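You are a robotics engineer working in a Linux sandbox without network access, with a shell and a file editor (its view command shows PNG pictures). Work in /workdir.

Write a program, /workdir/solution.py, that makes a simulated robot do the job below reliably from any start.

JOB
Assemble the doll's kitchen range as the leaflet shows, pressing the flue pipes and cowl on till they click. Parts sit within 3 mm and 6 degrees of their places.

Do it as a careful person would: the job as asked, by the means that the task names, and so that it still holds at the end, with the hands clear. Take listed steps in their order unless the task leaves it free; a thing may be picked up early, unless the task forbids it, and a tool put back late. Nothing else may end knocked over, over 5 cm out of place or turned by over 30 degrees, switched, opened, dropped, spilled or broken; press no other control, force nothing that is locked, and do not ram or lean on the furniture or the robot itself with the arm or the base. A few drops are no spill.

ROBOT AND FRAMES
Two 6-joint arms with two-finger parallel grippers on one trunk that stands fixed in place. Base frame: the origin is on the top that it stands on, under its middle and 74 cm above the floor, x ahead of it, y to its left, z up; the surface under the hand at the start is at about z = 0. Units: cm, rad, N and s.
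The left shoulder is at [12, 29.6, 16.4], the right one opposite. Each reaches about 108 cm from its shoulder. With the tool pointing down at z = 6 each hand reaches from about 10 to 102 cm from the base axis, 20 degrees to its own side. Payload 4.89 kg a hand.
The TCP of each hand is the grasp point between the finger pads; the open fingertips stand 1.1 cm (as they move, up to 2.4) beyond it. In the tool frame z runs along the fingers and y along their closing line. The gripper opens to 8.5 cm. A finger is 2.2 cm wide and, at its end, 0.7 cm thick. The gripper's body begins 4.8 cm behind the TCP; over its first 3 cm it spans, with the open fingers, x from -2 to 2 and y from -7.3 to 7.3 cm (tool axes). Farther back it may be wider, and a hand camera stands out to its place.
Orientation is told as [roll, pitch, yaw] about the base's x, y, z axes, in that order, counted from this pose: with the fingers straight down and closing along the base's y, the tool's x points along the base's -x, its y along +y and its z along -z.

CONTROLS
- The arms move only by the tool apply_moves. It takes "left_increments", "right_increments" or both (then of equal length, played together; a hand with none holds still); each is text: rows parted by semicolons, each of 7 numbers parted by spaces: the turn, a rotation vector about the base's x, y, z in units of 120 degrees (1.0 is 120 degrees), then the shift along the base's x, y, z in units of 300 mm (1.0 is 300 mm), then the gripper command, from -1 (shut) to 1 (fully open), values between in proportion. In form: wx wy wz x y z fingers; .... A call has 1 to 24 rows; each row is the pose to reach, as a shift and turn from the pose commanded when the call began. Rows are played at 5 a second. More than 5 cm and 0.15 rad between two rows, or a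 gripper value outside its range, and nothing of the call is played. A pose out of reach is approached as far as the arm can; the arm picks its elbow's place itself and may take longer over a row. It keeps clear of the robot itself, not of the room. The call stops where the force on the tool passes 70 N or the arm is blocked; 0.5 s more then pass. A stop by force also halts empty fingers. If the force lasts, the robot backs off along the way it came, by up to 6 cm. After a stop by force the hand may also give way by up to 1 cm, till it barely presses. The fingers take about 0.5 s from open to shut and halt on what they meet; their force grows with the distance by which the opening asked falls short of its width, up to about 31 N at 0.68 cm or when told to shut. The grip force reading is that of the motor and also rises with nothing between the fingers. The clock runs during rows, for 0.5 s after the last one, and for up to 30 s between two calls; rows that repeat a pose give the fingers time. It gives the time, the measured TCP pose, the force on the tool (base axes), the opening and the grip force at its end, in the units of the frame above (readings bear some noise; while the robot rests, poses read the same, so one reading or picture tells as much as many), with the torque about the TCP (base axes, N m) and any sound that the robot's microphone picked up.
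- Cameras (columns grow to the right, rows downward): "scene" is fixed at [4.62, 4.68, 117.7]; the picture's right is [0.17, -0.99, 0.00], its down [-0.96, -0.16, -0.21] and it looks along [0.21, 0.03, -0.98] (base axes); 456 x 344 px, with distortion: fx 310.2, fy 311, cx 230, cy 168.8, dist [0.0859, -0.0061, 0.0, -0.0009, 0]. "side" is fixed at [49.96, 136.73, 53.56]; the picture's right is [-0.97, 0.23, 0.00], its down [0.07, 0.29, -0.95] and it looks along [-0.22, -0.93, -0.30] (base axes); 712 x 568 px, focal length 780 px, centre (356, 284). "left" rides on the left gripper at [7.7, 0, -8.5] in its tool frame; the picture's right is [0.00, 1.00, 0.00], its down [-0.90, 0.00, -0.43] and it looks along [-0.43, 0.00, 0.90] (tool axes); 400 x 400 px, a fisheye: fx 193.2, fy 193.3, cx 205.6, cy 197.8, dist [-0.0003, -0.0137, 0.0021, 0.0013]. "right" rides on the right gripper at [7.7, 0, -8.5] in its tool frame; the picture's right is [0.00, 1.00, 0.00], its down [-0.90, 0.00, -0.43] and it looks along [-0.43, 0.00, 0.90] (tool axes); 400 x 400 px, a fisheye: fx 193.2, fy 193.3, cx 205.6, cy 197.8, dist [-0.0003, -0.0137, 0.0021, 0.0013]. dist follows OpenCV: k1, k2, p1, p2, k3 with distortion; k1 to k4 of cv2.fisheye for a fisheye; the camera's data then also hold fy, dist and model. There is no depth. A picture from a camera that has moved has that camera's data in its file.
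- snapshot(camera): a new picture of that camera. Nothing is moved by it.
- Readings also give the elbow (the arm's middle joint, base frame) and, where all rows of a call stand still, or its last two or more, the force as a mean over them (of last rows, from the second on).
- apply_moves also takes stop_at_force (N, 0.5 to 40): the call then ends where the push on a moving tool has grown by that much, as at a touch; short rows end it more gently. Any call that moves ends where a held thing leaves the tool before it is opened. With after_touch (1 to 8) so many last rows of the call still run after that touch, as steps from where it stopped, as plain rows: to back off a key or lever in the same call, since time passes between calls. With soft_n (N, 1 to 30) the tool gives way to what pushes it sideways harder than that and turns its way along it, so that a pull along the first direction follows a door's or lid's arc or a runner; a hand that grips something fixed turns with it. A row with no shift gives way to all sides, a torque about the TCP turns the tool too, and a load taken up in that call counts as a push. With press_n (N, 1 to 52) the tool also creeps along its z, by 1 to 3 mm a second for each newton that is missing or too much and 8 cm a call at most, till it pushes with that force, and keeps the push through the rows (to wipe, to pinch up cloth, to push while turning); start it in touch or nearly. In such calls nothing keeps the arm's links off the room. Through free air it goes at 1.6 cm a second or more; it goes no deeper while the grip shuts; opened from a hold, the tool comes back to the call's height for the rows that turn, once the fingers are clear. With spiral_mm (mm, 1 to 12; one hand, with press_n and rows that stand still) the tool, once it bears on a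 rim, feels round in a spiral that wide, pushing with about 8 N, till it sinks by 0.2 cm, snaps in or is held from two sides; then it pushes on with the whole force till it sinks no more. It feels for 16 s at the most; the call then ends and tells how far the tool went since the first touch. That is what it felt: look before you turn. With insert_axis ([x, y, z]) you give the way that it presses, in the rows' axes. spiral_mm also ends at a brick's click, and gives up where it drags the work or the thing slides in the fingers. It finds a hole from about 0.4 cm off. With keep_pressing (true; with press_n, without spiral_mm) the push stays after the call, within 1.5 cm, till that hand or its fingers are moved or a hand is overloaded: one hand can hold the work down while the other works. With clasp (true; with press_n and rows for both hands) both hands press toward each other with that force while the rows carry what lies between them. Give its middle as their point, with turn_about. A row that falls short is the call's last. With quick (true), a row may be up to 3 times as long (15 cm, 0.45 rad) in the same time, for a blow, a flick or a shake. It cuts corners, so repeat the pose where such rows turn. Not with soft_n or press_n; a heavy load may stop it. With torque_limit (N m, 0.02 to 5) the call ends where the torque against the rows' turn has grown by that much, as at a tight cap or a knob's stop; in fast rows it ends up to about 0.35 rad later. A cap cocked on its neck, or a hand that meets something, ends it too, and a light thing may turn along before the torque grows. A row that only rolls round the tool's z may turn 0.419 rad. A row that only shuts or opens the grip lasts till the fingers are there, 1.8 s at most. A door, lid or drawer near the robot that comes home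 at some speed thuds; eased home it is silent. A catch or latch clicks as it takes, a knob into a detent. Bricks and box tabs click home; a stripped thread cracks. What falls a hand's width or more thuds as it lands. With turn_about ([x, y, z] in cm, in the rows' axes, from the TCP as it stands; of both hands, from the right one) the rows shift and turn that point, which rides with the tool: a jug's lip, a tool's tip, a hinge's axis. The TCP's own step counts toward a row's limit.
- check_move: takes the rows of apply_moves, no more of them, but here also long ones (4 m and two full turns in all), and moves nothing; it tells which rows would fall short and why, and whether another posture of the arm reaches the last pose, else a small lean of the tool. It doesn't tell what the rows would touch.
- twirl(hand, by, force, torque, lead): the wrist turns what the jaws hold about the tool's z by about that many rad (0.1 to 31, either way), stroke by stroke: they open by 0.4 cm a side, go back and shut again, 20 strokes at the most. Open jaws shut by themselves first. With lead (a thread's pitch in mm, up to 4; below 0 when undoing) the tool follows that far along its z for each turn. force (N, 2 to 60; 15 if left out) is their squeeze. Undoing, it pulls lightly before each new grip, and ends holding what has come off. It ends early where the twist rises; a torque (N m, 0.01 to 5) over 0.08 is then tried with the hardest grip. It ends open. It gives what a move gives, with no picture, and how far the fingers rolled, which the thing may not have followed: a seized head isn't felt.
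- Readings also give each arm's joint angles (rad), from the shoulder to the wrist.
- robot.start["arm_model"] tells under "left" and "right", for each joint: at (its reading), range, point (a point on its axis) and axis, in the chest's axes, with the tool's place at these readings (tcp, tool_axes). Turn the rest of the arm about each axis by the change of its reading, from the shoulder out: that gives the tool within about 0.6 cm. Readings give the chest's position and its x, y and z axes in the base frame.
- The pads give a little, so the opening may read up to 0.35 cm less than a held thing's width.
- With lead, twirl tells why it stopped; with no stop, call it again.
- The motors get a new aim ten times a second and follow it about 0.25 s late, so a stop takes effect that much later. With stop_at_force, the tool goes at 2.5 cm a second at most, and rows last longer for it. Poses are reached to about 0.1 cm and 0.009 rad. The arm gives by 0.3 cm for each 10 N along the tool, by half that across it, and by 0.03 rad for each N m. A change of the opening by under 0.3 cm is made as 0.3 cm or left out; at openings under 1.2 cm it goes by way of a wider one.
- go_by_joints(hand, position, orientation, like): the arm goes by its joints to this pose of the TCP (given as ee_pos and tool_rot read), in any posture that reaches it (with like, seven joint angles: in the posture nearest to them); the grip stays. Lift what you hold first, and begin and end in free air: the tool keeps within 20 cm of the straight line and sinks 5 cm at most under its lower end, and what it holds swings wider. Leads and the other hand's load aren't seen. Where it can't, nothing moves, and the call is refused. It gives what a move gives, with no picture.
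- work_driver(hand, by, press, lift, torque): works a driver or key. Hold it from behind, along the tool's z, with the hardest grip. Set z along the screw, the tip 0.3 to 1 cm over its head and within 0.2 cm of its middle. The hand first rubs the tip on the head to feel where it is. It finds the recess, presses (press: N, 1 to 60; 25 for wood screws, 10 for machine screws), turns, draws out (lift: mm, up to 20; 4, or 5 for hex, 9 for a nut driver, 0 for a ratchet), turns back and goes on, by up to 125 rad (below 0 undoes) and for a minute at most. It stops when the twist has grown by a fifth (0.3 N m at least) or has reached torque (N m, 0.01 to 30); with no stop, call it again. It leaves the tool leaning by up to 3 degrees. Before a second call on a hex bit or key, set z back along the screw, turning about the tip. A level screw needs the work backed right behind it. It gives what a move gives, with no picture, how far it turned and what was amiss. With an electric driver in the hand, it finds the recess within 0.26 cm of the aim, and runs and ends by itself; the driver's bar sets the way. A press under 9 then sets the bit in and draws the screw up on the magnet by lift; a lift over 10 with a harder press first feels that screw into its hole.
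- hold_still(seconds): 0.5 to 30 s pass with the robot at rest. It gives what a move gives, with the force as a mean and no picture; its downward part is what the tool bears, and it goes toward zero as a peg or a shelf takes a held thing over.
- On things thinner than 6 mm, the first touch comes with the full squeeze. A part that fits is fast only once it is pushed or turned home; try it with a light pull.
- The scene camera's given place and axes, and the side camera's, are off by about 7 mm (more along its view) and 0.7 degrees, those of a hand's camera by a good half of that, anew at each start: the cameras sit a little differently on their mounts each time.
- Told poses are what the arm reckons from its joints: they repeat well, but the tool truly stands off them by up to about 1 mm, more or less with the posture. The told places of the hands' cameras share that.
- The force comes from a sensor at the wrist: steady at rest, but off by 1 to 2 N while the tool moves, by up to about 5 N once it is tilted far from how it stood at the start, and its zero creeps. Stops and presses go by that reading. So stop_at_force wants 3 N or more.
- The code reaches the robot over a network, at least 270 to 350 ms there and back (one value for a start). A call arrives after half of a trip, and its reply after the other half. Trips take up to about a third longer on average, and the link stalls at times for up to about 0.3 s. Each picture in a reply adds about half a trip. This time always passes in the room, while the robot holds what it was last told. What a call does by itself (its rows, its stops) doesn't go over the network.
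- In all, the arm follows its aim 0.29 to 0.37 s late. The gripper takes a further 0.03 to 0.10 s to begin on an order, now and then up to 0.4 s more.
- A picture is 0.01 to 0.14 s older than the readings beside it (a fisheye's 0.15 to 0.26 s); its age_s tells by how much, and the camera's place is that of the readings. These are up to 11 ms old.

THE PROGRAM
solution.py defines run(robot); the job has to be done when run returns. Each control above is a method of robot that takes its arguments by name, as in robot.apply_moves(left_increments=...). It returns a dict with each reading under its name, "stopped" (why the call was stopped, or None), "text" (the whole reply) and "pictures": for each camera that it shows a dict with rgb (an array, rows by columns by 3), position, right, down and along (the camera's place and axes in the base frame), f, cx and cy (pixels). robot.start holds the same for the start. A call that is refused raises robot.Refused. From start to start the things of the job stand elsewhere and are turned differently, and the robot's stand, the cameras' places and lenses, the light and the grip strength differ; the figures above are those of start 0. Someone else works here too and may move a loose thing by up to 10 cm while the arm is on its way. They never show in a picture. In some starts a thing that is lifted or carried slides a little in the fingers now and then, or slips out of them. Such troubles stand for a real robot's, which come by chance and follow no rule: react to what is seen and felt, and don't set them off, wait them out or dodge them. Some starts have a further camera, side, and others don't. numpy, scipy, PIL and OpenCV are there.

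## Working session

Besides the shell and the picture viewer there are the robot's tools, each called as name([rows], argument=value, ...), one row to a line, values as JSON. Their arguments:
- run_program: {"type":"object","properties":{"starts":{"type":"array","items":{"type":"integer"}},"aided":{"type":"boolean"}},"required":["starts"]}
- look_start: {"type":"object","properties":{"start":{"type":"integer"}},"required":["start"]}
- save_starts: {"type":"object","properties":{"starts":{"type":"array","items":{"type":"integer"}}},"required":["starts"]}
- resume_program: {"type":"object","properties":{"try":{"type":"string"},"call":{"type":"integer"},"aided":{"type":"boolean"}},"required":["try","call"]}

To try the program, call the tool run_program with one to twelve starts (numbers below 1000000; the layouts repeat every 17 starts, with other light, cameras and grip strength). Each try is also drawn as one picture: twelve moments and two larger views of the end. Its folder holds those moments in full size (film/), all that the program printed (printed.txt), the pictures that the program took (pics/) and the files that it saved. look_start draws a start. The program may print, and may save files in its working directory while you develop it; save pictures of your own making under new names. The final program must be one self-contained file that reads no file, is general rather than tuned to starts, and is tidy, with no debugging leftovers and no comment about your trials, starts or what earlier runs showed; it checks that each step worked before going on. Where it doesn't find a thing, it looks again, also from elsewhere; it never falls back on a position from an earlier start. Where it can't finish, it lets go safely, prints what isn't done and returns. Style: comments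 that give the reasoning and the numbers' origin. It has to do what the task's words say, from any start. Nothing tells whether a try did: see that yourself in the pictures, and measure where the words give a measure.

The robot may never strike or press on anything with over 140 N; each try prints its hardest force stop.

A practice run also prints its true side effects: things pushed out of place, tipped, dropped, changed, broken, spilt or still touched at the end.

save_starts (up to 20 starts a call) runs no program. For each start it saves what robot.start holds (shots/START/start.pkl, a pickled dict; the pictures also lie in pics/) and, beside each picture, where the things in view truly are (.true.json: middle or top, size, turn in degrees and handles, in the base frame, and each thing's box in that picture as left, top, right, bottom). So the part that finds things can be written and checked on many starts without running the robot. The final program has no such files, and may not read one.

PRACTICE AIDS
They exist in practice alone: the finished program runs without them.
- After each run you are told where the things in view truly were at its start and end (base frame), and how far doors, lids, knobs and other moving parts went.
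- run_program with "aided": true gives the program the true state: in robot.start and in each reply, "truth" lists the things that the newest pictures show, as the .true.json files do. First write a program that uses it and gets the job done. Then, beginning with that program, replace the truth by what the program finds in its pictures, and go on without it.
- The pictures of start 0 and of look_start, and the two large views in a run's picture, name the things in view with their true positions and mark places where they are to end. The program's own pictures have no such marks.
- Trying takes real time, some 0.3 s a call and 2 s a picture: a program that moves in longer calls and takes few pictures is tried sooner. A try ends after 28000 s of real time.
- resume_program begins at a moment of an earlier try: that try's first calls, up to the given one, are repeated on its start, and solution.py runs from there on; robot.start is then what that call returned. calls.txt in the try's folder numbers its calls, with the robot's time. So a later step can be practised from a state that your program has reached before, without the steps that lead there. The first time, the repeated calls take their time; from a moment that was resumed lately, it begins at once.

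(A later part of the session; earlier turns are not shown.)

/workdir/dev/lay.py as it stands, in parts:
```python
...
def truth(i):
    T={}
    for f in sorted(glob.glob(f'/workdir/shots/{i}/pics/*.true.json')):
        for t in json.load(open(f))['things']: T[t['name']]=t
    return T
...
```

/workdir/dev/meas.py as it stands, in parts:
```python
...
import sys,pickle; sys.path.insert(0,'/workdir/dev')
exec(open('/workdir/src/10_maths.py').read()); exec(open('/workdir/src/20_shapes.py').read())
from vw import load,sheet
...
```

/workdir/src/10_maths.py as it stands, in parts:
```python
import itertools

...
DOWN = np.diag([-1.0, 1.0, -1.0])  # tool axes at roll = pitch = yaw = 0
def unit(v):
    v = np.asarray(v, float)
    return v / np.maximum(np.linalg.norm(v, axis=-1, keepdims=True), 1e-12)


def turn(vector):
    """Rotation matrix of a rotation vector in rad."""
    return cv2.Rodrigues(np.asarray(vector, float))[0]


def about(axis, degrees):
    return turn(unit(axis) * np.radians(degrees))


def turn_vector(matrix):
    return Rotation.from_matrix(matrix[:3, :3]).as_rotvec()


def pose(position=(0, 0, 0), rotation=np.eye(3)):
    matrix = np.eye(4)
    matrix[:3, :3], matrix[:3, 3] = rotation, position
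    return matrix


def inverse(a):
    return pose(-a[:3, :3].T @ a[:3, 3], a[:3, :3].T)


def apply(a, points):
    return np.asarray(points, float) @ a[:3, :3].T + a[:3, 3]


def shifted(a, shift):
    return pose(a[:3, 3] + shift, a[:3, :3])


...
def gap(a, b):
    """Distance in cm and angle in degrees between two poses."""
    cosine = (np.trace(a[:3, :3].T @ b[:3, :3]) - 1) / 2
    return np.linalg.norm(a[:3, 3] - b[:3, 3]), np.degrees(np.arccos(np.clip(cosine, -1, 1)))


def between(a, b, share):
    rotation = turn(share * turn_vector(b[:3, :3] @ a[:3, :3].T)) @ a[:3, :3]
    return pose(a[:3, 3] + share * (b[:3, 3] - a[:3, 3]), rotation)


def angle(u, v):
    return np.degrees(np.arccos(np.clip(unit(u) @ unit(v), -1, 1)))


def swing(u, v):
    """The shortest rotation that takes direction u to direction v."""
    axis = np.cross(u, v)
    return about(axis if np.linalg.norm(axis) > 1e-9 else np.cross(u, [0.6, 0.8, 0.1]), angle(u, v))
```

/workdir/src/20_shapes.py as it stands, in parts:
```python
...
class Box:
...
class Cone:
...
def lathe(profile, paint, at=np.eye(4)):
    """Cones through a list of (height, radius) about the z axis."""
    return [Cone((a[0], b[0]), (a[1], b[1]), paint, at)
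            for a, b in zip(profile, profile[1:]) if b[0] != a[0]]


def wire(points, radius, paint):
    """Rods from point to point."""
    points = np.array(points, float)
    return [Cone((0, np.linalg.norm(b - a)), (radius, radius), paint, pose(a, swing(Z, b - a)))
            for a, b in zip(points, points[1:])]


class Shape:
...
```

```bash
cd /workdir
./py - <<'E'
from lay import *
for i in range(17):
    T=truth(i); L=T['range leaflet']; print(i,T['oven door panel']['centre'],T['oven door panel']['yaw'],L['centre'],L['yaw'],T['hob plate']['yaw'],T['fire door panel']['yaw'])
E
cat > src/30_models.py <<'E'
# --------------------------------------------------------------------------
# The kit and the workplace, as measured in the hand cameras' pictures.
# The range's frame: origin under the middle of its body on the board's top,
# x to its back, y to the left (the fire box's side), z up.
# --------------------------------------------------------------------------

BOARD_TOP = 0.9
FLOOR, LEDGE, WALL_TOP, HOB_TOP = 2.8, 4.6, 8.4, 9.0  # heights in the range
FIRE_Y, OVEN_Y, INSIDE_X, GROOVE_X = 3.7, -2.4, 0.24, -2.41  # middles in the range
HOLE_X, HOLE_Y, FLUE_X = -0.71, 4.1, 2.14  # places on the hob
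FORWARD = about(Y, -90)  # takes z to the range's front


def range_shape():
    tall = (FLOOR, WALL_TOP)
    solids = [Box((-6.2, 4.3), (-9, 9), (0, 1.17), "slate"),
              Box((-2.8, 2.8), (-6.2, 6.2), (2.4, FLOOR), "green"),
              Box((-4.2, -2.8), (1.75, 5.7), (2.4, FLOOR), "green"),  # apron
              Box((-2.8, -2.02), (1.5, 5.9), (4.35, LEDGE), "green"),  # sill
              Box((2.5, 2.8), (-6.2, 6.2), tall, "green")]
    solids += [Box((-2.8, 2.8), ys, tall, "green") for ys in ((-6.2, -5.9), (1.1, 1.5), (5.9, 6.2))]
    for ys in ((-5.9, -5.5), (0.7, 1.1), (1.5, 1.9), (5.5, 5.9)):  # lips of the grooves
        solids += [Box(xs, ys, tall, "green") for xs in ((-2.8, -2.62), (-2.2, -2.02))]
    solids += [Box((-2.02, 2.5), ys, (FLOOR, LEDGE), "black") for ys in ((1.5, 1.9), (5.5, 5.9))]
    rim = pose([INSIDE_X, OVEN_Y, FLOOR])
    for s in (-1, 1):
        solids += [Box((1.25 * s, 1.65 * s), (-2.57, 2.57), (0, 0.3), "black", rim),
                   Box((-1.25, 1.25), (2.17 * s, 2.57 * s), (0, 0.3), "black", rim)]
    return Shape(solids, step=0.2)


RANGE = range_shape()
BOARD = Shape([Box((-7.7, 24.3), (-39, 39), (-BOARD_TOP, 0), "board")], step=1.0)
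# Two slotted holders and two pegs are fixed on the board.
FIXTURES = [Shape([Box((4.0, 5.7), (20.3, 25.9), (0, 1.2), "wood")],
                  [Box((4.64, 5.06), (20.9, 25.3), (0, 2), "wood")]),
            Shape([Box((11.37, 13.23), (21, 29.05), (0, 1.2), "wood")],
                  [Box((12.08, 12.52), (21.5, 28.55), (0, 2), "wood")]),
            *(Shape([Cone((0, 0.85), (0.42, 0.42), "wood", pose([4.8, y, 0]))]) for y in (-22.5, -29.5))]
# The leaflet leans back by 36 degrees behind the board; this is the room it may take.
LEAFLET = Shape([Box((0, 20), (-30, 27), (0, 34), "paper", pose([24.6, 0, -BOARD_TOP], about(Y, 36)))], step=4)
# In the base frame: the walls, the shelf over the table's back, and the camera mast's foot.
ROOM = Shape([Box((72, 90), (-80, 100), (0, 120), "wall"), Box((-60, 90), (-80, -61.5), (0, 120), "wall"),
              Box((45, 90), (-80, 100), (68, 120), "wall")], step=20)
MAST = Shape([Cone((0, 4.8), (5.3, 5.3), "robot"), Cone((4.8, 9), (4.6, 3.4), "robot"),
              Box((-7, 7), (-2.8, 2.8), (8.5, 12), "robot")], step=0.5)


@dataclass
class Pinch:
    """Two opposite faces that the pads can take: their middle, the closing
    line and the width. Round or sloping faces let the pads climb off."""
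    point: tuple
    axis: np.ndarray
    width: float
    room: float = 1.0  # how much wider the jaws open on their way to it
    cost: float = 0.0


@dataclass(eq=False)
class Part:
    name: str
    shape: Shape
    seat: tuple  # where the middle of its underside ends, in the range
    order: int  # in how many turns about its z it looks the same
    pinches: list
    travel: float  # the straight way in, from where it first comes close
    play: float  # how far it may be off to the side on that way

    def __post_init__(self):
        self.turns = [pose(rotation=about(Z, 360 * i / self.order)) for i in range(self.order)]


ROUND = 24


def knob(at, scale):
    profile = [(0, 0.16), (0.43, 0.16), (0.43, 0.4), (0.9, 0.4), (1.03, 0.24)]
    return lathe(np.array(profile) * scale, "brass", pose(at, FORWARD))


def door(name, width, height, knob_y, seat):
    shape = Shape([Box((-0.15, 0.15), (-width / 2, width / 2), (0, height), "cream"),
                   *knob((-0.15, knob_y, height / 2), (1, 1))])
    pinches = [Pinch((0, 0, height - 0.3), X, 0.3, 1.4),  # by its faces, where it stands
               Pinch((-0.8, knob_y, height / 2), Y, 0.8, 1.2, 1.0),  # by its knob, where it lies face up
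               Pinch((0, 0, height - 0.5), Y, width, 0.9, 1.0)]  # by its edges, where it lies face down
    return Part(name, shape, seat, 1, pinches, height, 0.06)


def pipe(name, length, paint, height):
    profile = [(0, 0.82), (0.72, 0.82), (0.72, 0.75), (length - 0.3, 0.75), (length - 0.3, 0.81), (length, 0.81)]
    shape = Shape(lathe(profile, paint) + pin(pose([0, 0, length])), [Cone((-0.1, 1), (0.52, 0.52), paint)])
    return Part(name, shape, (FLUE_X, 0, height), ROUND, [Pinch((0, 0, length - 1.1), Y, 1.5, 1.2)], 1.0, 0.15)


def pin(at):
    return lathe([(0, 0.48), (0.72, 0.48), (0.96, 0.31)], "silver", at)


def kit():
    bars = [Box((c - 0.2, c + 0.2), (-1.8, 1.8), (0, 0.3), "black", pose(rotation=about(Z, a)))
            for c in (-0.96, 0, 0.96) for a in (0, 90)]
    walls = [Box((1.8, 2.1), (-2.1, 2.1), (0, 1.3), "black", pose(rotation=about(Z, a))) for a in range(0, 360, 90)]
    tin = [Box((-1.15, 1.15), (-2.07, 2.07), (0, 1.37), "silver"),
           Box((-1, 1), (-1.5, 1.5), (1.37, 1.92), "loaf"), Box((-0.64, 0.64), (-1.87, 1.87), (1.37, 1.92), "loaf")]
    pan = Shape([Box((0, 5.1), (-1.55, 1.55), (0, 1.3), "black"), Box((-0.23, 0), (-1.72, 1.72), (0, 1.78), "cream"),
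                 *knob((-0.23, 0, 0.87), (1.32, 1.17))], [Box((0.3, 4.8), (-1.26, 1.26), (0.3, 2), "black")])
    hob = Shape([Box((-2.9, 2.9), (-6.6, 6.6), (0.47, 1.07), "black"), *pin(pose([FLUE_X, 0, 1.07])),
                 *(Box((-1.88, 2.4), (5.5 * s, 5.78 * s), (0, 0.47), "black") for s in (-1, 1))],
                [Cone((-1, 1.1), (1.3, 1.3), "black", pose([HOLE_X, HOLE_Y * s, 0])) for s in (-1, 0, 1)])
    cowl = Shape(lathe([(0, 0.81), (1.2, 0.81), (1.2, 1.15), (1.38, 1.15), (2.08, 0.18)], "black"),
                 [Cone((-0.1, 1), (0.52, 0.52), "black")])
    pot = lathe([(0, 1.1), (0.4, 1.1), (0.4, 1.4), (0.6, 1.55), (2.6, 1.55)], "copper")
    for s in (-1, 1):
        pot += wire([(x, y * s, 2.19) for x, y in ((-0.39, 1.5), (-0.39, 1.88), (0.39, 1.88), (0.39, 1.5))],
                    0.06, "brass")
    cover = lathe([(0, 1.08), (0.4, 1.08), (0.4, 1.55), (0.62, 1.55), (0.72, 0.37), (1.23, 0.37),
                   (1.23, 0.6), (2.0, 0.6), (2.15, 0.42)], "silver")
    lid = (lathe([(0, 1.2), (0.5, 1.2), (0.5, 1.55), (0.7, 1.55), (1.08, 0.3)], "copper")
           + lathe([(1.08, 0.3), (1.28, 0.3), (1.28, 0.49), (1.9, 0.49)], "black"))
    kettle = (lathe([(0, 1.05), (0.35, 1.05), (0.35, 1.35), (0.85, 1.57), (1.73, 1.57), (2.33, 1.29),
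                     (2.7, 0.26), (2.7, 0.19), (3.05, 0.19)], "blue")
              + wire([(0, -1.4, 1.3), (0, -2.02, 1.82), (0, -2.19, 2.43)], 0.17, "blue")
              + wire([(0, 1.1 * np.cos(a), 2.4 + 1.51 * np.sin(a)) for a in np.linspace(0, np.pi, 7)], 0.14, "black"))
    return [  # in the leaflet's order; within step 9 the pot goes first, as it needs the room at its sides
        Part("grate", Shape(bars + walls), (INSIDE_X, FIRE_Y, LEDGE), 4,
             [Pinch((-1.95, 0, 1.0), X, 0.3, 1.0), Pinch((0, 0, 0.65), X, 4.2, 1.0, 2.0)], 3.8, 0.1),
        Part("loaf tin", Shape(tin), (INSIDE_X, OVEN_Y, FLOOR), 2,
             [Pinch((0, 0, 1.15), X, 2.3), Pinch((0, 0, 0.9), Y, 4.14, 1.0, 1.0)], 6.0, 0.1),
        Part("coal", Shape(lathe([(0, 1.62), (0.92, 1.62), (1.36, 1.3), (1.7, 0.72)], "coal")),
             (INSIDE_X, FIRE_Y, LEDGE + 0.3), ROUND, [Pinch((0, 0, 0.9), X, 3.2)], 4.0, 0.2),
        Part("ash pan", pan, (-2.8, FIRE_Y, FLOOR), 1,
             [Pinch((-1.1, 0, 0.87), Y, 0.93, 1.2), Pinch((2.0, 0, 0.8), Y, 3.1, 1.0, 2.0)], 5.1, 0.2),
        door("fire door", 4.26, 3.78, -1.2, (GROOVE_X, FIRE_Y, LEDGE)),
        door("oven door", 6.85, 5.58, -2.35, (GROOVE_X, OVEN_Y, FLOOR)),
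        Part("hob", hob, (0, 0, WALL_TOP - 0.47), 1, [Pinch((0, 0, 0.85), X, 5.8)], 0.5, 0.1),
        pipe("long pipe", 5.2, "black", HOB_TOP),
        pipe("brass pipe", 2.76, "brass", HOB_TOP + 5.2),
        Part("cowl", cowl, (FLUE_X, 0, HOB_TOP + 7.96), ROUND, [Pinch((0, 0, 1.28), Y, 2.3)], 1.0, 0.15),
        Part("pot", Shape(pot, [Cone((0.7, 3), (1.35, 1.35), "copper")]), (HOLE_X, 0, HOB_TOP - 0.4), 2,
             [Pinch((0, 0, 1.9), Y, 3.1, 1.5), Pinch((0, 0, 1.6), X, 3.1, 1.0, 1.0)], 0.5, 0.15),
        Part("cover", Shape(cover), (HOLE_X, HOLE_Y, HOB_TOP - 0.4), ROUND, [Pinch((0, 0, 1.65), Y, 1.2)], 0.5, 0.15),
        Part("kettle", Shape(kettle), (HOLE_X, -HOLE_Y, HOB_TOP - 0.4), 1,
             [Pinch((0, 0, 1.4), X, 3.15), *(Pinch((0, 0, 1.4), about(Z, a) @ X, 3.15, 1.0, 0.3) for a in (-30, 30))],
             0.5, 0.15),
        Part("lid", Shape(lid), (HOLE_X, 0, HOB_TOP + 1.7), ROUND, [Pinch((0, 0, 1.62), Y, 0.98)], 0.5, 0.12),
    ]


E
sed -i 's/^import itertools$/import itertools\nfrom dataclasses import dataclass\nfrom functools import lru_cache/' src/10_maths.py; head -8 src/10_maths.py
```

```text
0 [37.0, 32.0, 3.7] -90.0 [61.4, 2.4, 13.3] -90.0 -90.0 -114.0
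1 [37.0, 27.0, 3.7] -90.0 [61.5, 6.0, 13.3] -90.0 -90.0 32.0
2 [37.0, 32.0, 3.7] -90.0 [60.5, 9.8, 13.3] -92.0 -98.0 -123.0
3 [37.0, 32.0, 3.7] -90.0 [61.0, 8.4, 13.3] -92.0 -15.0 -165.0
4 [37.0, 32.0, 3.7] -90.0 [60.7, 6.9, 13.3] -91.0 92.0 -18.0
5 [37.0, 22.0, 3.7] -90.0 [60.2, 1.8, 13.3] -89.0 97.0 -158.0
6 [37.0, 32.0, 3.7] -90.0 [60.4, 5.9, 13.3] -90.0 -99.0 -80.0
7 [37.0, 22.0, 3.7] -90.0 [60.2, -3.0, 13.3] -90.0 31.0 50.0
8 [37.0, 12.0, 3.7] -90.0 [60.4, -16.8, 13.3] -92.0 93.0 121.0
9 [37.0, 22.0, 3.7] -90.0 [60.4, -4.3, 13.3] -91.0 4.0 -108.0
10 [37.0, 32.0, 3.7] -90.0 [60.9, 4.9, 13.3] -90.0 -64.0 67.0
11 [37.0, 32.0, 3.7] -90.0 [61.1, -3.2, 13.3] -92.0 -60.0 87.0
12 [37.0, 22.0, 3.7] -90.0 [61.4, -4.3, 13.3] -90.0 -90.0 -115.0
13 [37.0, 27.0, 3.7] -90.0 [60.6, 0.9, 13.3] -88.0 -154.0 31.0
14 [37.0, 32.0, 3.7] -90.0 [59.8, 7.0, 13.3] -90.0 -90.0 -83.0
15 [37.0, 22.0, 3.7] -90.0 [59.9, 2.4, 13.3] -90.0 -88.0 -89.0
16 [37.0, 32.0, 3.7] -90.0 [60.7, 4.9, 13.3] -88.0 -90.0 -23.0
import itertools
from dataclasses import dataclass
from functools import lru_cache

import cv2
import numpy as np
from scipy import ndimage, optimize
from scipy.spatial.transform import Rotation
```

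```bash
cd /workdir && sed -i 's/Box((0, 20), (-30, 27), (0, 34), "paper", pose(\[24.6, 0/Box((0, 20), (-32, 27), (0, 34), "paper", pose([24.3, 0/' src/30_models.py && cat > src/40_robot.py <<'E'
# --------------------------------------------------------------------------
# The robot: its hands, its arms and the calls that move them.
# --------------------------------------------------------------------------

class Trouble(Exception):
    """A step went wrong in a way that a new look and a new try may mend."""


WIDE = 8.52  # the jaws' full opening
MOUNT = pose([7.68, 0, -8.45], np.array([[0, 1, 0], [-0.9028, 0, -0.43], [-0.43, 0, 0.9028]]).T)


def finger_tip(opening):
    """How far the fingertips stand beyond the TCP: they swing on links of 5.75 cm."""
    return np.sqrt(5.749 ** 2 - (opening / 2 - 0.57) ** 2) - 3.3


def finger_links(opening):
    """The three links behind the finger on the +y side, as ends in (y, z), and their half width in x."""
    h, joint = opening / 2, finger_tip(opening) - 4.45
    elbow = (h + 2.35, joint - 0.35)
    return [((h + 1.3, joint + 0.25), elbow, 1.3), ((1.27, -7.8), (h + 0.75, joint), 1.95),
            ((h + 2.5, joint - 0.65), (5.5 + 0.17 * h, -6.35 - 0.55 * h), 1.3)]


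@lru_cache(maxsize=None)
def hand_shape(opening):
    """The hand in its tool frame. The steps on a finger's back were found by touch."""
    solids = [Box((-2, 2), (-3.6, 3.6), (-7.8, -4.8), "robot"), Cone((-16, -7.8), (4.2, 4.2), "robot"),
              Box((-5.6, -3), (-2, 2), (-11, -7), "robot"), Box((-1.4, 1.4), (-1.4, 1.4), (-2.7, -0.1), "robot", MOUNT)]
    for side in (np.eye(4), pose(rotation=about(Z, 180))):
        tip = side @ pose([0, opening / 2, finger_tip(opening)])
        solids += [Box((-1.1, 1.1), (0, 0.68), (-3.75, 0), "robot", tip),
                   Box((-0.75, 0.75), (0.68, 1.08), (-3.9, -0.55), "robot", tip),
                   Box((-0.75, 0.75), (1.08, 1.38), (-3.9, -0.85), "robot", tip)]
        for a, b, half in finger_links(opening):
            a, b = np.array([0, *a]), np.array([0, *b])
            solids.append(Box((-half, half), (-0.55, 0.55), (-0.45, np.linalg.norm(b - a) + 0.45), "robot",
                              side @ pose(a, about(X, np.degrees(np.arctan2(a[1] - b[1], b[2] - a[2]))))))
    return Shape(solids, step=0.25)


def beads(a, b, count, radius):
    """A row of balls, each as x, y, z and radius."""
    share = np.linspace(0, 1, count)[:, None]
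    return np.column_stack([np.asarray(a) * (1 - share) + np.asarray(b) * share, np.full(count, radius)])


def moved_balls(a, balls):
    return np.column_stack([apply(a, balls[:, :3]), balls[:, 3]])


@lru_cache(maxsize=None)
def hand_balls(opening):
    """A rougher and slightly larger hand, for ways through the air."""
    h, tip = opening / 2, finger_tip(opening)
    balls = [beads((0, 0, -8.5), (0, 0, -14), 3, 4.0), beads((-4.3, 0, -8), (-4.3, 0, -10), 2, 2.0),
             beads((8.2, 0, -9.6), (5.5, 0, -10.8), 2, 2.1)]
    for s, x in itertools.product((-1, 1), (-0.55, 0.55)):
        balls.append(beads((x, s * (h + 0.55), tip - 0.55), (x, s * (h + 0.7), tip - 3.3), 4, 0.8))
        balls += [beads((2 * x, s * a[0], a[1]), (2 * x, s * b[0], b[1]), 3, 0.9) for a, b, _ in finger_links(opening)]
    return np.vstack(balls)


def ball_gaps(a, b):
    """Least gap between balls a (..., n, 4) and balls b (..., m, 4)."""
    squares = sum((a[..., :, None, i] - b[..., None, :, i]) ** 2 for i in range(3))
    return (np.sqrt(squares) - a[..., :, None, 3] - b[..., None, :, 3]).min(axis=(-1, -2))


# The camera mast as the controller keeps clear of it, found with check_move.
POLE = np.vstack([beads((0, 0, 1), (0, 0, 7), 3, 3.8), beads((0, 0, 9), (-15, 0, 82), 26, 2.2)])


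class Kinematics:
    """Closed-form kinematics of one arm, in the posture that it starts in.
    The lengths are those between the axes of robot.start["arm_model"]."""

    UPPER, FORE, OFFSET, WRIST, TOOL, SHOULDER = 42.5, 39.2, 13.4, 10.0, 24.2, 13.8

    def __init__(self, name, start):
        model = start["arm_model"][name]
        self.side = 1.0 if name == "right" else -1.0
        self.base = np.array(start["chest position"]) + model["point"][0]
        self.limits = np.delete(np.array(model["range"]), 2, axis=0)
        self.limits[4] = 0.35, np.pi - 0.35  # away from the stretched wrist

    def bearings(self, heading):
        cosine, sine = np.cos(heading), np.sin(heading)
        return np.array([cosine, sine, 0]), self.side * np.array([-sine, cosine, 0])

    def chain(self, q):
        ahead, across = self.bearings(self.side * q[0])

        def leaning(a):
            return np.sin(a) * ahead + np.cos(a) * Z

        elbow = self.base + self.UPPER * leaning(q[1])
        wrist = elbow + self.FORE * leaning(q[1] + q[2])
        link = leaning(q[1] + q[2] - q[3] + np.pi / 2)
        z = np.sin(q[4]) * leaning(q[1] + q[2] - q[3] + np.pi) + np.cos(q[4]) * across
        x = turn(self.side * q[5] * z) @ -link
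        position = wrist + self.OFFSET * across + self.WRIST * link + self.TOOL * z
        return pose(position, np.column_stack([x, cross(z, x), z])), across, elbow, wrist, link

    def forward(self, q):
        return self.chain(q)[0]

    def balls(self, q):
        """The tool's pose and the arm as balls: 0-2 the foot, 3-14 the shoulder
        and upper arm, 15-27 the elbow and forearm, 28-38 the wrist."""
        tool, across, elbow, wrist, link = self.chain(q)
        base, z, second = self.base, tool[:3, 2], wrist + self.OFFSET * across
        third = second + self.WRIST * link
        return tool, np.vstack([
            beads(base - 14 * Z, base + 2 * Z, 3, 6.7), beads(base + 4 * across, base + 15.8 * across, 3, 6.0),
            beads(base + self.SHOULDER * across, elbow + self.SHOULDER * across, 9, 5.3),
            beads(elbow + 2 * across, elbow + 15 * across, 3, 5.9), beads(elbow, wrist, 10, 4.3),
            beads(wrist - 2 * across, second - across, 4, 4.4), beads(second - link, third, 3, 4.6),
            beads(third - 2 * z, third + 9 * z, 4, 4.2)])

    def solve(self, tool, margin=0.05):
        """The joint angles of a pose, or None where it is out of reach."""
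        s, z = self.side, tool[:3, 2]
        third = tool[:3, 3] - self.TOOL * z - self.base
        radius = np.hypot(third[0], third[1])
        if radius < self.OFFSET + 2:
            return None
        heading = np.arctan2(third[1], third[0]) - s * np.arcsin(self.OFFSET / radius)
        ahead, across = self.bearings(heading)
        link = s * unit(cross(z, across))
        wrist = third - self.WRIST * link
        out, up = wrist @ ahead, wrist[2]
        cosine = (out ** 2 + up ** 2 - self.UPPER ** 2 - self.FORE ** 2) / (2 * self.UPPER * self.FORE)
        if abs(cosine) > 0.97 - margin:
            return None
        bend = np.arccos(cosine)
        lean = np.arctan2(out, up) - np.arctan2(self.FORE * np.sin(bend), self.UPPER + self.FORE * cosine)
        pitch = lean + bend + np.pi / 2 - np.arctan2(link @ ahead, link[2])
        pitch = (pitch - self.limits[3, 0]) % (2 * np.pi) + self.limits[3, 0]
        roll = s * np.arctan2(cross(-link, tool[:3, 0]) @ z, -link @ tool[:3, 0])
        q = np.array([s * heading, lean, bend, pitch, np.arccos(np.clip(z @ across, -1, 1)), roll])
        return q if np.all((q > self.limits[:, 0] + margin) & (q < self.limits[:, 1] - margin)) else None


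class Arm:
    # Where an arm waits while the other works: the left turns its shoulder
    # away from the parts; the right has the wall beside it and can't.
    PARKED = {"left": (-2.6, -0.2, 1.6, 1.4, np.pi / 2, 0), "right": (-0.55, -0.3, 1.75, 1.45, np.pi / 2, 0)}

    def __init__(self, robot, name):
        self.robot, self.name = robot, name
        self.kinematics = Kinematics(name, robot.start)
        self.parked = self.kinematics.forward(self.PARKED[name])
        self.parked_balls = self.balls(self.parked, WIDE)
        self.mount = MOUNT  # the camera on the tool, until it is calibrated
        self.read(robot.start)
        self.aim = self.tool  # the commanded pose, which the rows count from
        self.opening = WIDE  # as commanded
        self.load = None  # the part in the jaws and its pose in the tool frame
        self.other = None

    def read(self, reply):
        rotation = Rotation.from_euler("xyz", reply[self.name + "_tool_rot"]).as_matrix() @ DOWN
        self.tool = pose(reply[self.name + "_ee_pos"], rotation)
        self.width = reply[self.name + "_width"]
        self.force = np.array(reply[self.name + "_ft_force"])
        self.text = reply["text"]

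    def balls(self, tool, opening):
        q = self.kinematics.solve(tool, margin=-0.1)
        return np.vstack([self.kinematics.balls(q)[1], moved_balls(tool, hand_balls(round(opening, 1)))])

    def self_clearance(self, balls):
        """Room that is left before the controller would hold the arm back, for balls
        (..., n, 4) of arm and hand. The margins are those that check_move shows."""
        moving, hand = balls[..., 6:, :], balls[..., 39:, :]
        return np.min([ball_gaps(moving, self.other.parked_balls[:39]) - 2.3, ball_gaps(moving, POLE) - 0.8,
                       ball_gaps(balls[..., 32:, :], balls[..., :15, :]) - 3.2,
                       ball_gaps(hand, balls[..., 18:27, :]) - 2.5], axis=0)

    def play(self, rows, **options):
        """Moves the tool through poses. Tells whether a touch stopped it."""
        for first in range(0, len(rows), 24):
            chunk = rows[first:first + 24]
            numbers = [[*turn_vector(row[:3, :3] @ self.aim[:3, :3].T) / np.radians(120),
                        *(row[:3, 3] - self.aim[:3, 3]) / 30, 2 * self.opening / WIDE - 1] for row in chunk]
            text = "; ".join(" ".join(f"{value:.5f}" for value in row) for row in numbers)
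            reply = self.robot.apply_moves(**{self.name + "_increments": text}, **options)
            self.read(reply)
            stopped, short = reply["stopped"], "out of reach" in self.text
            self.aim = self.tool if stopped or short else chunk[-1]
            if stopped and "stop_at_force" in options and "force on the tool changed" in stopped:
                return True
            if stopped or short and gap(self.tool, chunk[-1])[0] > 0.3:
                raise Trouble(stopped or f"the {self.name} arm fell short")
        return False

    def line(self, target, step=1.5, **options):
        """Goes straight to a pose; a last row at rest lets the arm catch up."""
        distance, degrees = gap(self.aim, target)
        count = int(max(1, np.ceil(distance / step), np.ceil(degrees / 6)))
        return self.play([between(self.aim, target, i / count) for i in range(1, count + 1)] + [target], **options)

    def set_jaws(self, opening):
        self.opening = float(np.clip(opening, 0, WIDE))
        self.play([self.aim] * 2)


E
python3 - <<'E'
s=open('/workdir/src/10_maths.py').read()
s=s.replace('''def turn(vector):''','''def cross(u, v):
    return np.array([u[1] * v[2] - u[2] * v[1], u[2] * v[0] - u[0] * v[2], u[0] * v[1] - u[1] * v[0]])


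def turn(vector):''')
s=s.replace("    axis = np.cross(u, v)\n","    axis = cross(u, v)\n").replace("np.cross(u, [0.6, 0.8, 0.1])","cross(u, [0.6, 0.8, 0.1])")
open('/workdir/src/10_maths.py','w').write(s)
E
grep -h "stopped in row" -r runs/*/printed.txt | cut -c1-260 | sort | uniq | head -5; grep -h "reach" runs/004_start0/printed.txt | head -3 | cut -c1-400
cat > src/50_space.py <<'E'
# --------------------------------------------------------------------------
# Free space. An obstacle is a shape with its pose in the base frame.
# --------------------------------------------------------------------------

TABLE = Shape([Box((-10, 74), (-60, 75), (-5, 0), "table")], step=20)
CRUISE = 5.3  # above the tallest loose part, wherever someone may have put it


def distances(obstacles, points, reach):
    """Distance from points (n, 3) to the nearest obstacle, as far as a reach."""
    result = np.full(len(points), float(reach))
    for shape, at in obstacles:
        local = (points - at[:3, 3]) @ at[:3, :3]
        near = np.all((local > shape.low - reach) & (local < shape.high + reach), axis=1)
        if near.any():
            result[near] = np.minimum(result[near], shape.distance(local[near]))
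    return result


def ball_clearance(obstacles, balls):
    """Least gap to the obstacles, for balls (..., n, 4)."""
    flat = balls.reshape(-1, 4)
    return (distances(obstacles, flat[:, :3], 8) - flat[:, 3]).reshape(balls.shape[:-1]).min(axis=-1)


def is_clear(obstacles, shape, at, margin):
    """Whether a shape keeps a margin from obstacles. Solids first meet with an
    edge of one of them, so the edges of each are tried against the other."""
    skin, centre = apply(at, shape.skin), apply(at, shape.centre)
    for other, place in obstacles:
        local = apply(inverse(place), centre)
        if np.linalg.norm(local - np.clip(local, other.low, other.high)) > shape.radius + margin:
            continue
        if distances([(other, place)], skin, margin + 0.01).min() < margin:
            return False
        if distances([(shape, at)], apply(place, other.skin), margin + 0.01).min() < margin:
            return False
    return True


def can_stand(arm, tool, opening, obstacles):
    """Whether the arm reaches a pose, clear of the robot and with its links clear of the room."""
    if arm.kinematics.solve(tool) is None:
        return False
    balls = arm.balls(tool, opening)
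    return arm.self_clearance(balls) > 0 and ball_clearance(obstacles, balls[6:39]) > 1.5


def load_balls(arm):
    """The held part as small balls in the tool frame."""
    if arm.load is None:
        return np.zeros((0, 4))
    part, held = arm.load
    points = apply(held, part.shape.skin[::max(1, len(part.shape.skin) // 40)])
    return np.column_stack([points, np.full(len(points), 0.3)])


def leg(arm, a, b):
    """Closely spaced poses from a to b: straight if only the height differs, else by the joints."""
    qa, qb = arm.kinematics.solve(a, -0.1), arm.kinematics.solve(b, -0.1)
    if qa is None or qb is None:
        return None
    distance, degrees = gap(a, b)
    if degrees < 0.1 and np.linalg.norm(a[:2, 3] - b[:2, 3]) < 0.01:
        return [between(a, b, share) for share in np.linspace(0, 1, int(distance / 0.7) + 2)]
    count = int(max(distance / 0.7, np.abs(qb - qa).max() / 0.03, abs(qb[0] - qa[0]) / 0.015)) + 2
    return [a] + [arm.kinematics.forward(q) for q in np.linspace(qa, qb, count)[1:-1]] + [b]


def is_free_way(arm, poses, obstacles):
    """The arm lags and cuts corners, so it needs 1.5 cm of room; less only near ends that have less."""
    poses = poses[:-1:2] + poses[-1:]
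    if any(arm.kinematics.solve(p, 0) is None for p in poses[1:]):
        return False
    load = load_balls(arm)
    balls = np.array([np.vstack([arm.balls(p, arm.width), moved_balls(p, load)]) for p in poses])
    steps = np.linalg.norm(np.diff(balls[:, 39:, :3], axis=0), axis=2).max(axis=1)
    gone = np.concatenate([[0], np.cumsum(steps)])
    flat = np.concatenate([[0], np.cumsum(np.linalg.norm(np.diff(balls[:, 39:, :2], axis=0), axis=2).max(axis=1))])

    def keeps(clearance, margin, along, slope):
        ramps = np.minimum(clearance[0] + slope * along, clearance[-1] + slope * (along[-1] - along))
        return np.all(clearance >= np.minimum(margin, ramps) - 0.15)

    return (keeps((balls[:, 39:, 2] - balls[:, 39:, 3]).min(axis=1), CRUISE, flat, 1.0)
            and keeps(ball_clearance(obstacles, balls[:, 6:]), 1.5, np.maximum(gone - 4, flat), 0.3)
            and keeps(arm.self_clearance(balls[:, :len(balls[0]) - len(load)]), 0.5, gone, 0.0))


def rows_along(poses):
    """Rows within the limits of apply_moves, shorter towards both ends of a leg."""
    rows, last = [], poses[0]
    for here, following in zip(poses[1:], poses[2:]):
        to_end = min(gap(here, end)[0] + gap(here, end)[1] / 6 for end in (poses[0], poses[-1]))
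        distance, degrees = gap(last, following)
        if distance > min(4.4, 1.8 + 0.7 * to_end) or degrees > 8.2:
            rows.append(here)
            last = here
    return rows + [poses[-1]]


def find_way(arm, target, obstacles):
    """Rows to a pose: over the lowest height that is free, else by a detour."""
    start, random = arm.aim, np.random.default_rng(0)
    for attempt in range(40):
        height = min(start[2, 3], target[2, 3]) + (0, 3, 6, 10, 14, 19)[attempt % 6]
        stops = [start, *(shifted(end, Z * max(0, height - end[2, 3])) for end in (start, target)), target]
        if attempt >= 6:
            ends = [arm.kinematics.solve(p, -0.1) for p in stops[1:3]]
            if ends[0] is None or ends[1] is None:
                continue
            middle = arm.kinematics.forward((ends[0] + ends[1]) / 2)
            middle = pose([random.uniform(20, 40), middle[1, 3] + random.uniform(-15, 15), random.uniform(16, 30)],
                          swing(middle[:3, 2], -Z) @ middle[:3, :3])
            stops.insert(2, middle)
        legs = [leg(arm, a, b) for a, b in zip(stops, stops[1:]) if max(gap(a, b)) > 0.01]
        if None not in legs and (not legs or is_free_way(arm, sum(legs, []), obstacles)):
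            return sum(map(rows_along, legs), []) + [target]
    return None


def viewpoints(arm, point, distance, toward, obstacles):
    """Poses from which the hand's camera sees a point, unhidden and above the
    fingers in its picture. Those from the given direction and near the hand come first."""
    q, options = arm.kinematics.solve(arm.aim, -0.1), []
    slants = [np.eye(3)] + [about(Z, a) @ about(Y, b) for b in (15, 30, 45) for a in range(0, 360, 45)]
    for slant, roll, farther in itertools.product(slants, range(0, 360, 30), (0, 5, 12)):
        axes = swing(Z, toward) @ slant @ about(Z, roll) @ DOWN
        eye = point - (distance + farther) * axes[:, 2]
        tool = pose(eye - axes @ arm.mount[:3, 3], axes)
        joints = arm.kinematics.solve(tool, 0.1) if axes[2, 2] < -0.45 else None
        if joints is not None:
            cost = angle(-axes[:, 2], toward) / 10 + farther / 3 + 0.5 * np.abs(joints - q).sum()
            options.append((cost, eye, tool))
    for _, eye, tool in sorted(options, key=lambda option: option[0]):
        if not can_stand(arm, tool, WIDE, obstacles):
            continue
        balls = arm.balls(tool, arm.width)
        sight = beads(point + 2.5 * unit(eye - point), eye, 16, 0.7)
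        if (ball_clearance(obstacles, balls[39:]) > 1.2 and ball_clearance(obstacles, sight) > 0
                and ball_gaps(sight, np.vstack([balls[:28], arm.other.parked_balls[:15], POLE[3:]])) > 0.5):
            yield tool


E
cat > dev/build.sh <<'E'
#!/bin/sh
# usage: build.sh [extra files]: concatenates src/*.py (+ extras) into solution.py
cd /workdir; cat src/*.py "$@" > solution.py; python3 -m py_compile solution.py
E
chmod +x dev/build.sh
cat > /tmp/e4.py <<'E'
import pickle,time
def shot(arm,tag,out,truth):
    r=arm.robot.snapshot(camera=arm.name); p=dict(r['pictures'][arm.name])
    for t in r.get('truth') or []: truth[t['name']]=t
    p.update(tag=tag,hand=arm.name,tool=arm.tool,width=arm.width,truth=dict(truth)); out.append(p)
def run(robot):
    L,R=Arm(robot,'left'),Arm(robot,'right'); L.other,R.other=R,L; out=[]
    truth={t['name']:t for t in robot.start['truth']}; by=truth['oven door panel']['centre'][1]-25
    at=pose([25.2,by,.9]); I=np.eye(4)
    obs=[(ROOM,I),(TABLE,I),(MAST,I),(RANGE,at),(BOARD,at),(LEAFLET,at),(Shape([Box((11,13.5),(21,29),(0,5.8),'x')]),at)]
    def go(a,T):
        t=time.process_time(); rows=find_way(a,T,obs)
        if rows is None: print('no way',a.name,T[:3,3].round(1)); return False
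        try: a.play(rows)
        except Trouble as e: print('trouble',e,T[:3,3].round(1),a.text[:300]); return False
        return True
    def look(a,pt,d,tw,tag):
        for i,T in enumerate(viewpoints(a,np.array(pt,float),d,unit(tw),obs)):
            if go(a,T): shot(a,tag,out,truth); print(tag,a.name,pt,(T@MOUNT)[:3,3].round(0)); return
            if i>2: break
        print('no view',pt)
    go(R,R.parked)
    for a,s in((L,1),(R,-1)):
        cells=[(42,40),(42,20),(26,20),(26,42),(6,24)]+([(10,0),(20,55)] if s==1 else [])+([(42,0),(26,0)] if s==-1 else [])
        if s==-1: cells=[(42,0),(42,20),(42,40),(26,40),(26,20),(6,22),(26,0)]
        else: cells=[(42,40),(42,20),(26,20),(26,40),(16,54),(6,24),(10,2)]
        for x,y in cells: look(a,(x,s*y,1),25,Z,'survey')
        for tw in((0,0,1),(-.7,.2,1),(0,.8,1),(.7,-.2,1),(0,-.8,1)): look(a,apply(at,[0,0,7]).round(1),16,tw,'range')
        a.set_jaws(2.); shot(a,'jaws',out,truth); a.set_jaws(WIDE)
        go(a,a.parked)
    pickle.dump(out,open('shots.pkl','wb'))
E
dev/build.sh /tmp/e4.py
cat > dev/mock.py <<'E'
# kinematic stand-in for the robot: no physics, no pictures
import pickle,numpy as np,sys
from scipy.spatial.transform import Rotation as Ro
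from lay import truth
class Mock:
    class Refused(Exception): pass
    def __init__(s,i):
        s.start=pickle.load(open(f'/workdir/shots/{i}/start.pkl','rb')); s.start['truth']=list(truth(i).values()); s.r={k:v for k,v in s.start.items() if k!='pictures'}; s.t=0; s.calls=0; s.pics=0
    def apply_moves(s,**k):
        s.calls+=1
        for h in('left','right'):
            if h+'_increments' in k:
                rows=np.array([[float(v) for v in r.split()] for r in k[h+'_increments'].split(';')]); assert len(rows)<=24
                P=np.vstack([np.zeros(3),rows[:,3:6]*30]); Rr=Ro.from_rotvec(np.vstack([np.zeros(3),rows[:,:3]*np.radians(120)]))
                assert np.linalg.norm(np.diff(P,axis=0),axis=1).max()<=5,P
                assert (Rr[1:]*Rr[:-1].inv()).magnitude().max()<=.15
                s.r[h+'_ee_pos']=list(np.array(s.r[h+'_ee_pos'])+P[-1]); s.r[h+'_tool_rot']=list((Rr[-1]*Ro.from_euler('xyz',s.r[h+'_tool_rot'])).as_euler('xyz'))
                s.r[h+'_width']=4.26*(rows[-1,6]+1); s.t+=1.1+.2*len(rows)
        return dict(s.r)
    def snapshot(s,camera): s.t+=.5; s.pics+=1; return dict(pictures=s.start['pictures'],text='',stopped=None)
E
cd /tmp && time /workdir/py - <<'E'
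from mock import *
exec(open('/workdir/solution.py').read())
m=Mock(8); run(m); print(m.t,m.calls)
E
```

```text
door upright pos [38.46 35.07 10.56] w 0.0 gf 24.3 F [-0.4, 0.0, 0.0] stopped in row 7 (left hand): the held thing left the tool;  []
hob down pos [39.04 19.5   3.16] w 5.8 gf 30.5 F [-0.4, -0.1, -1.6] stopped in row 7 (left hand): the force on the tool changed  []
short left [39.2 43.2 54. ] 13.18 9.6 stopped in row 7 (left hand): the arm was blocked; the commanded pose is now the measured one []
short right [-18.2 -64.8  54. ] 53.35 107.4 stopped in row 12 (right hand): the arm was blocked; the commanded pose is now the measured one []
survey left (42, 40, 1) [42. 40. 26.]
survey left (42, 20, 1) [42. 20. 26.]
survey left (26, 20, 1) [26. 20. 26.]
survey left (26, 40, 1) [26. 40. 26.]
survey left (16, 54, 1) [16. 54. 26.]
survey left (6, 24, 1) [ 6. 24. 26.]
survey left (10, 2, 1) [10.  2. 26.]
range left [ 25.2 -13.    7.9] [ 25. -13.  24.]
range left [ 25.2 -13.    7.9] [ 16. -10.  21.]
range left [ 25.2 -13.    7.9] [22. -6. 22.]
range left [ 25.2 -13.    7.9] [ 34. -16.  21.]
range left [ 25.2 -13.    7.9] [ 25. -23.  20.]
survey right (42, 0, 1) [42.  0. 26.]
survey right (42, -20, 1) [ 42. -20.  26.]
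survey right (42, -40, 1) [ 42. -40.  26.]
survey right (26, -40, 1) [ 26. -40.  26.]
survey right (26, -20, 1) [ 26. -20.  26.]
survey right (6, -22, 1) [ 11. -17.  25.]
survey right (26, 0, 1) [26.  0. 26.]
range right [ 25.2 -13.    7.9] [ 25. -13.  24.]
range right [ 25.2 -13.    7.9] [ 16. -10.  21.]
range right [ 25.2 -13.    7.9] [22. -6. 22.]
range right [ 25.2 -13.    7.9] [ 34. -16.  21.]
range right [ 25.2 -13.    7.9] [ 25. -23.  20.]
109.5 33<string>:540: RuntimeWarning: invalid value encountered in arccos

real	0m5.069s
user	0m4.418s
sys	0m0.223s
```

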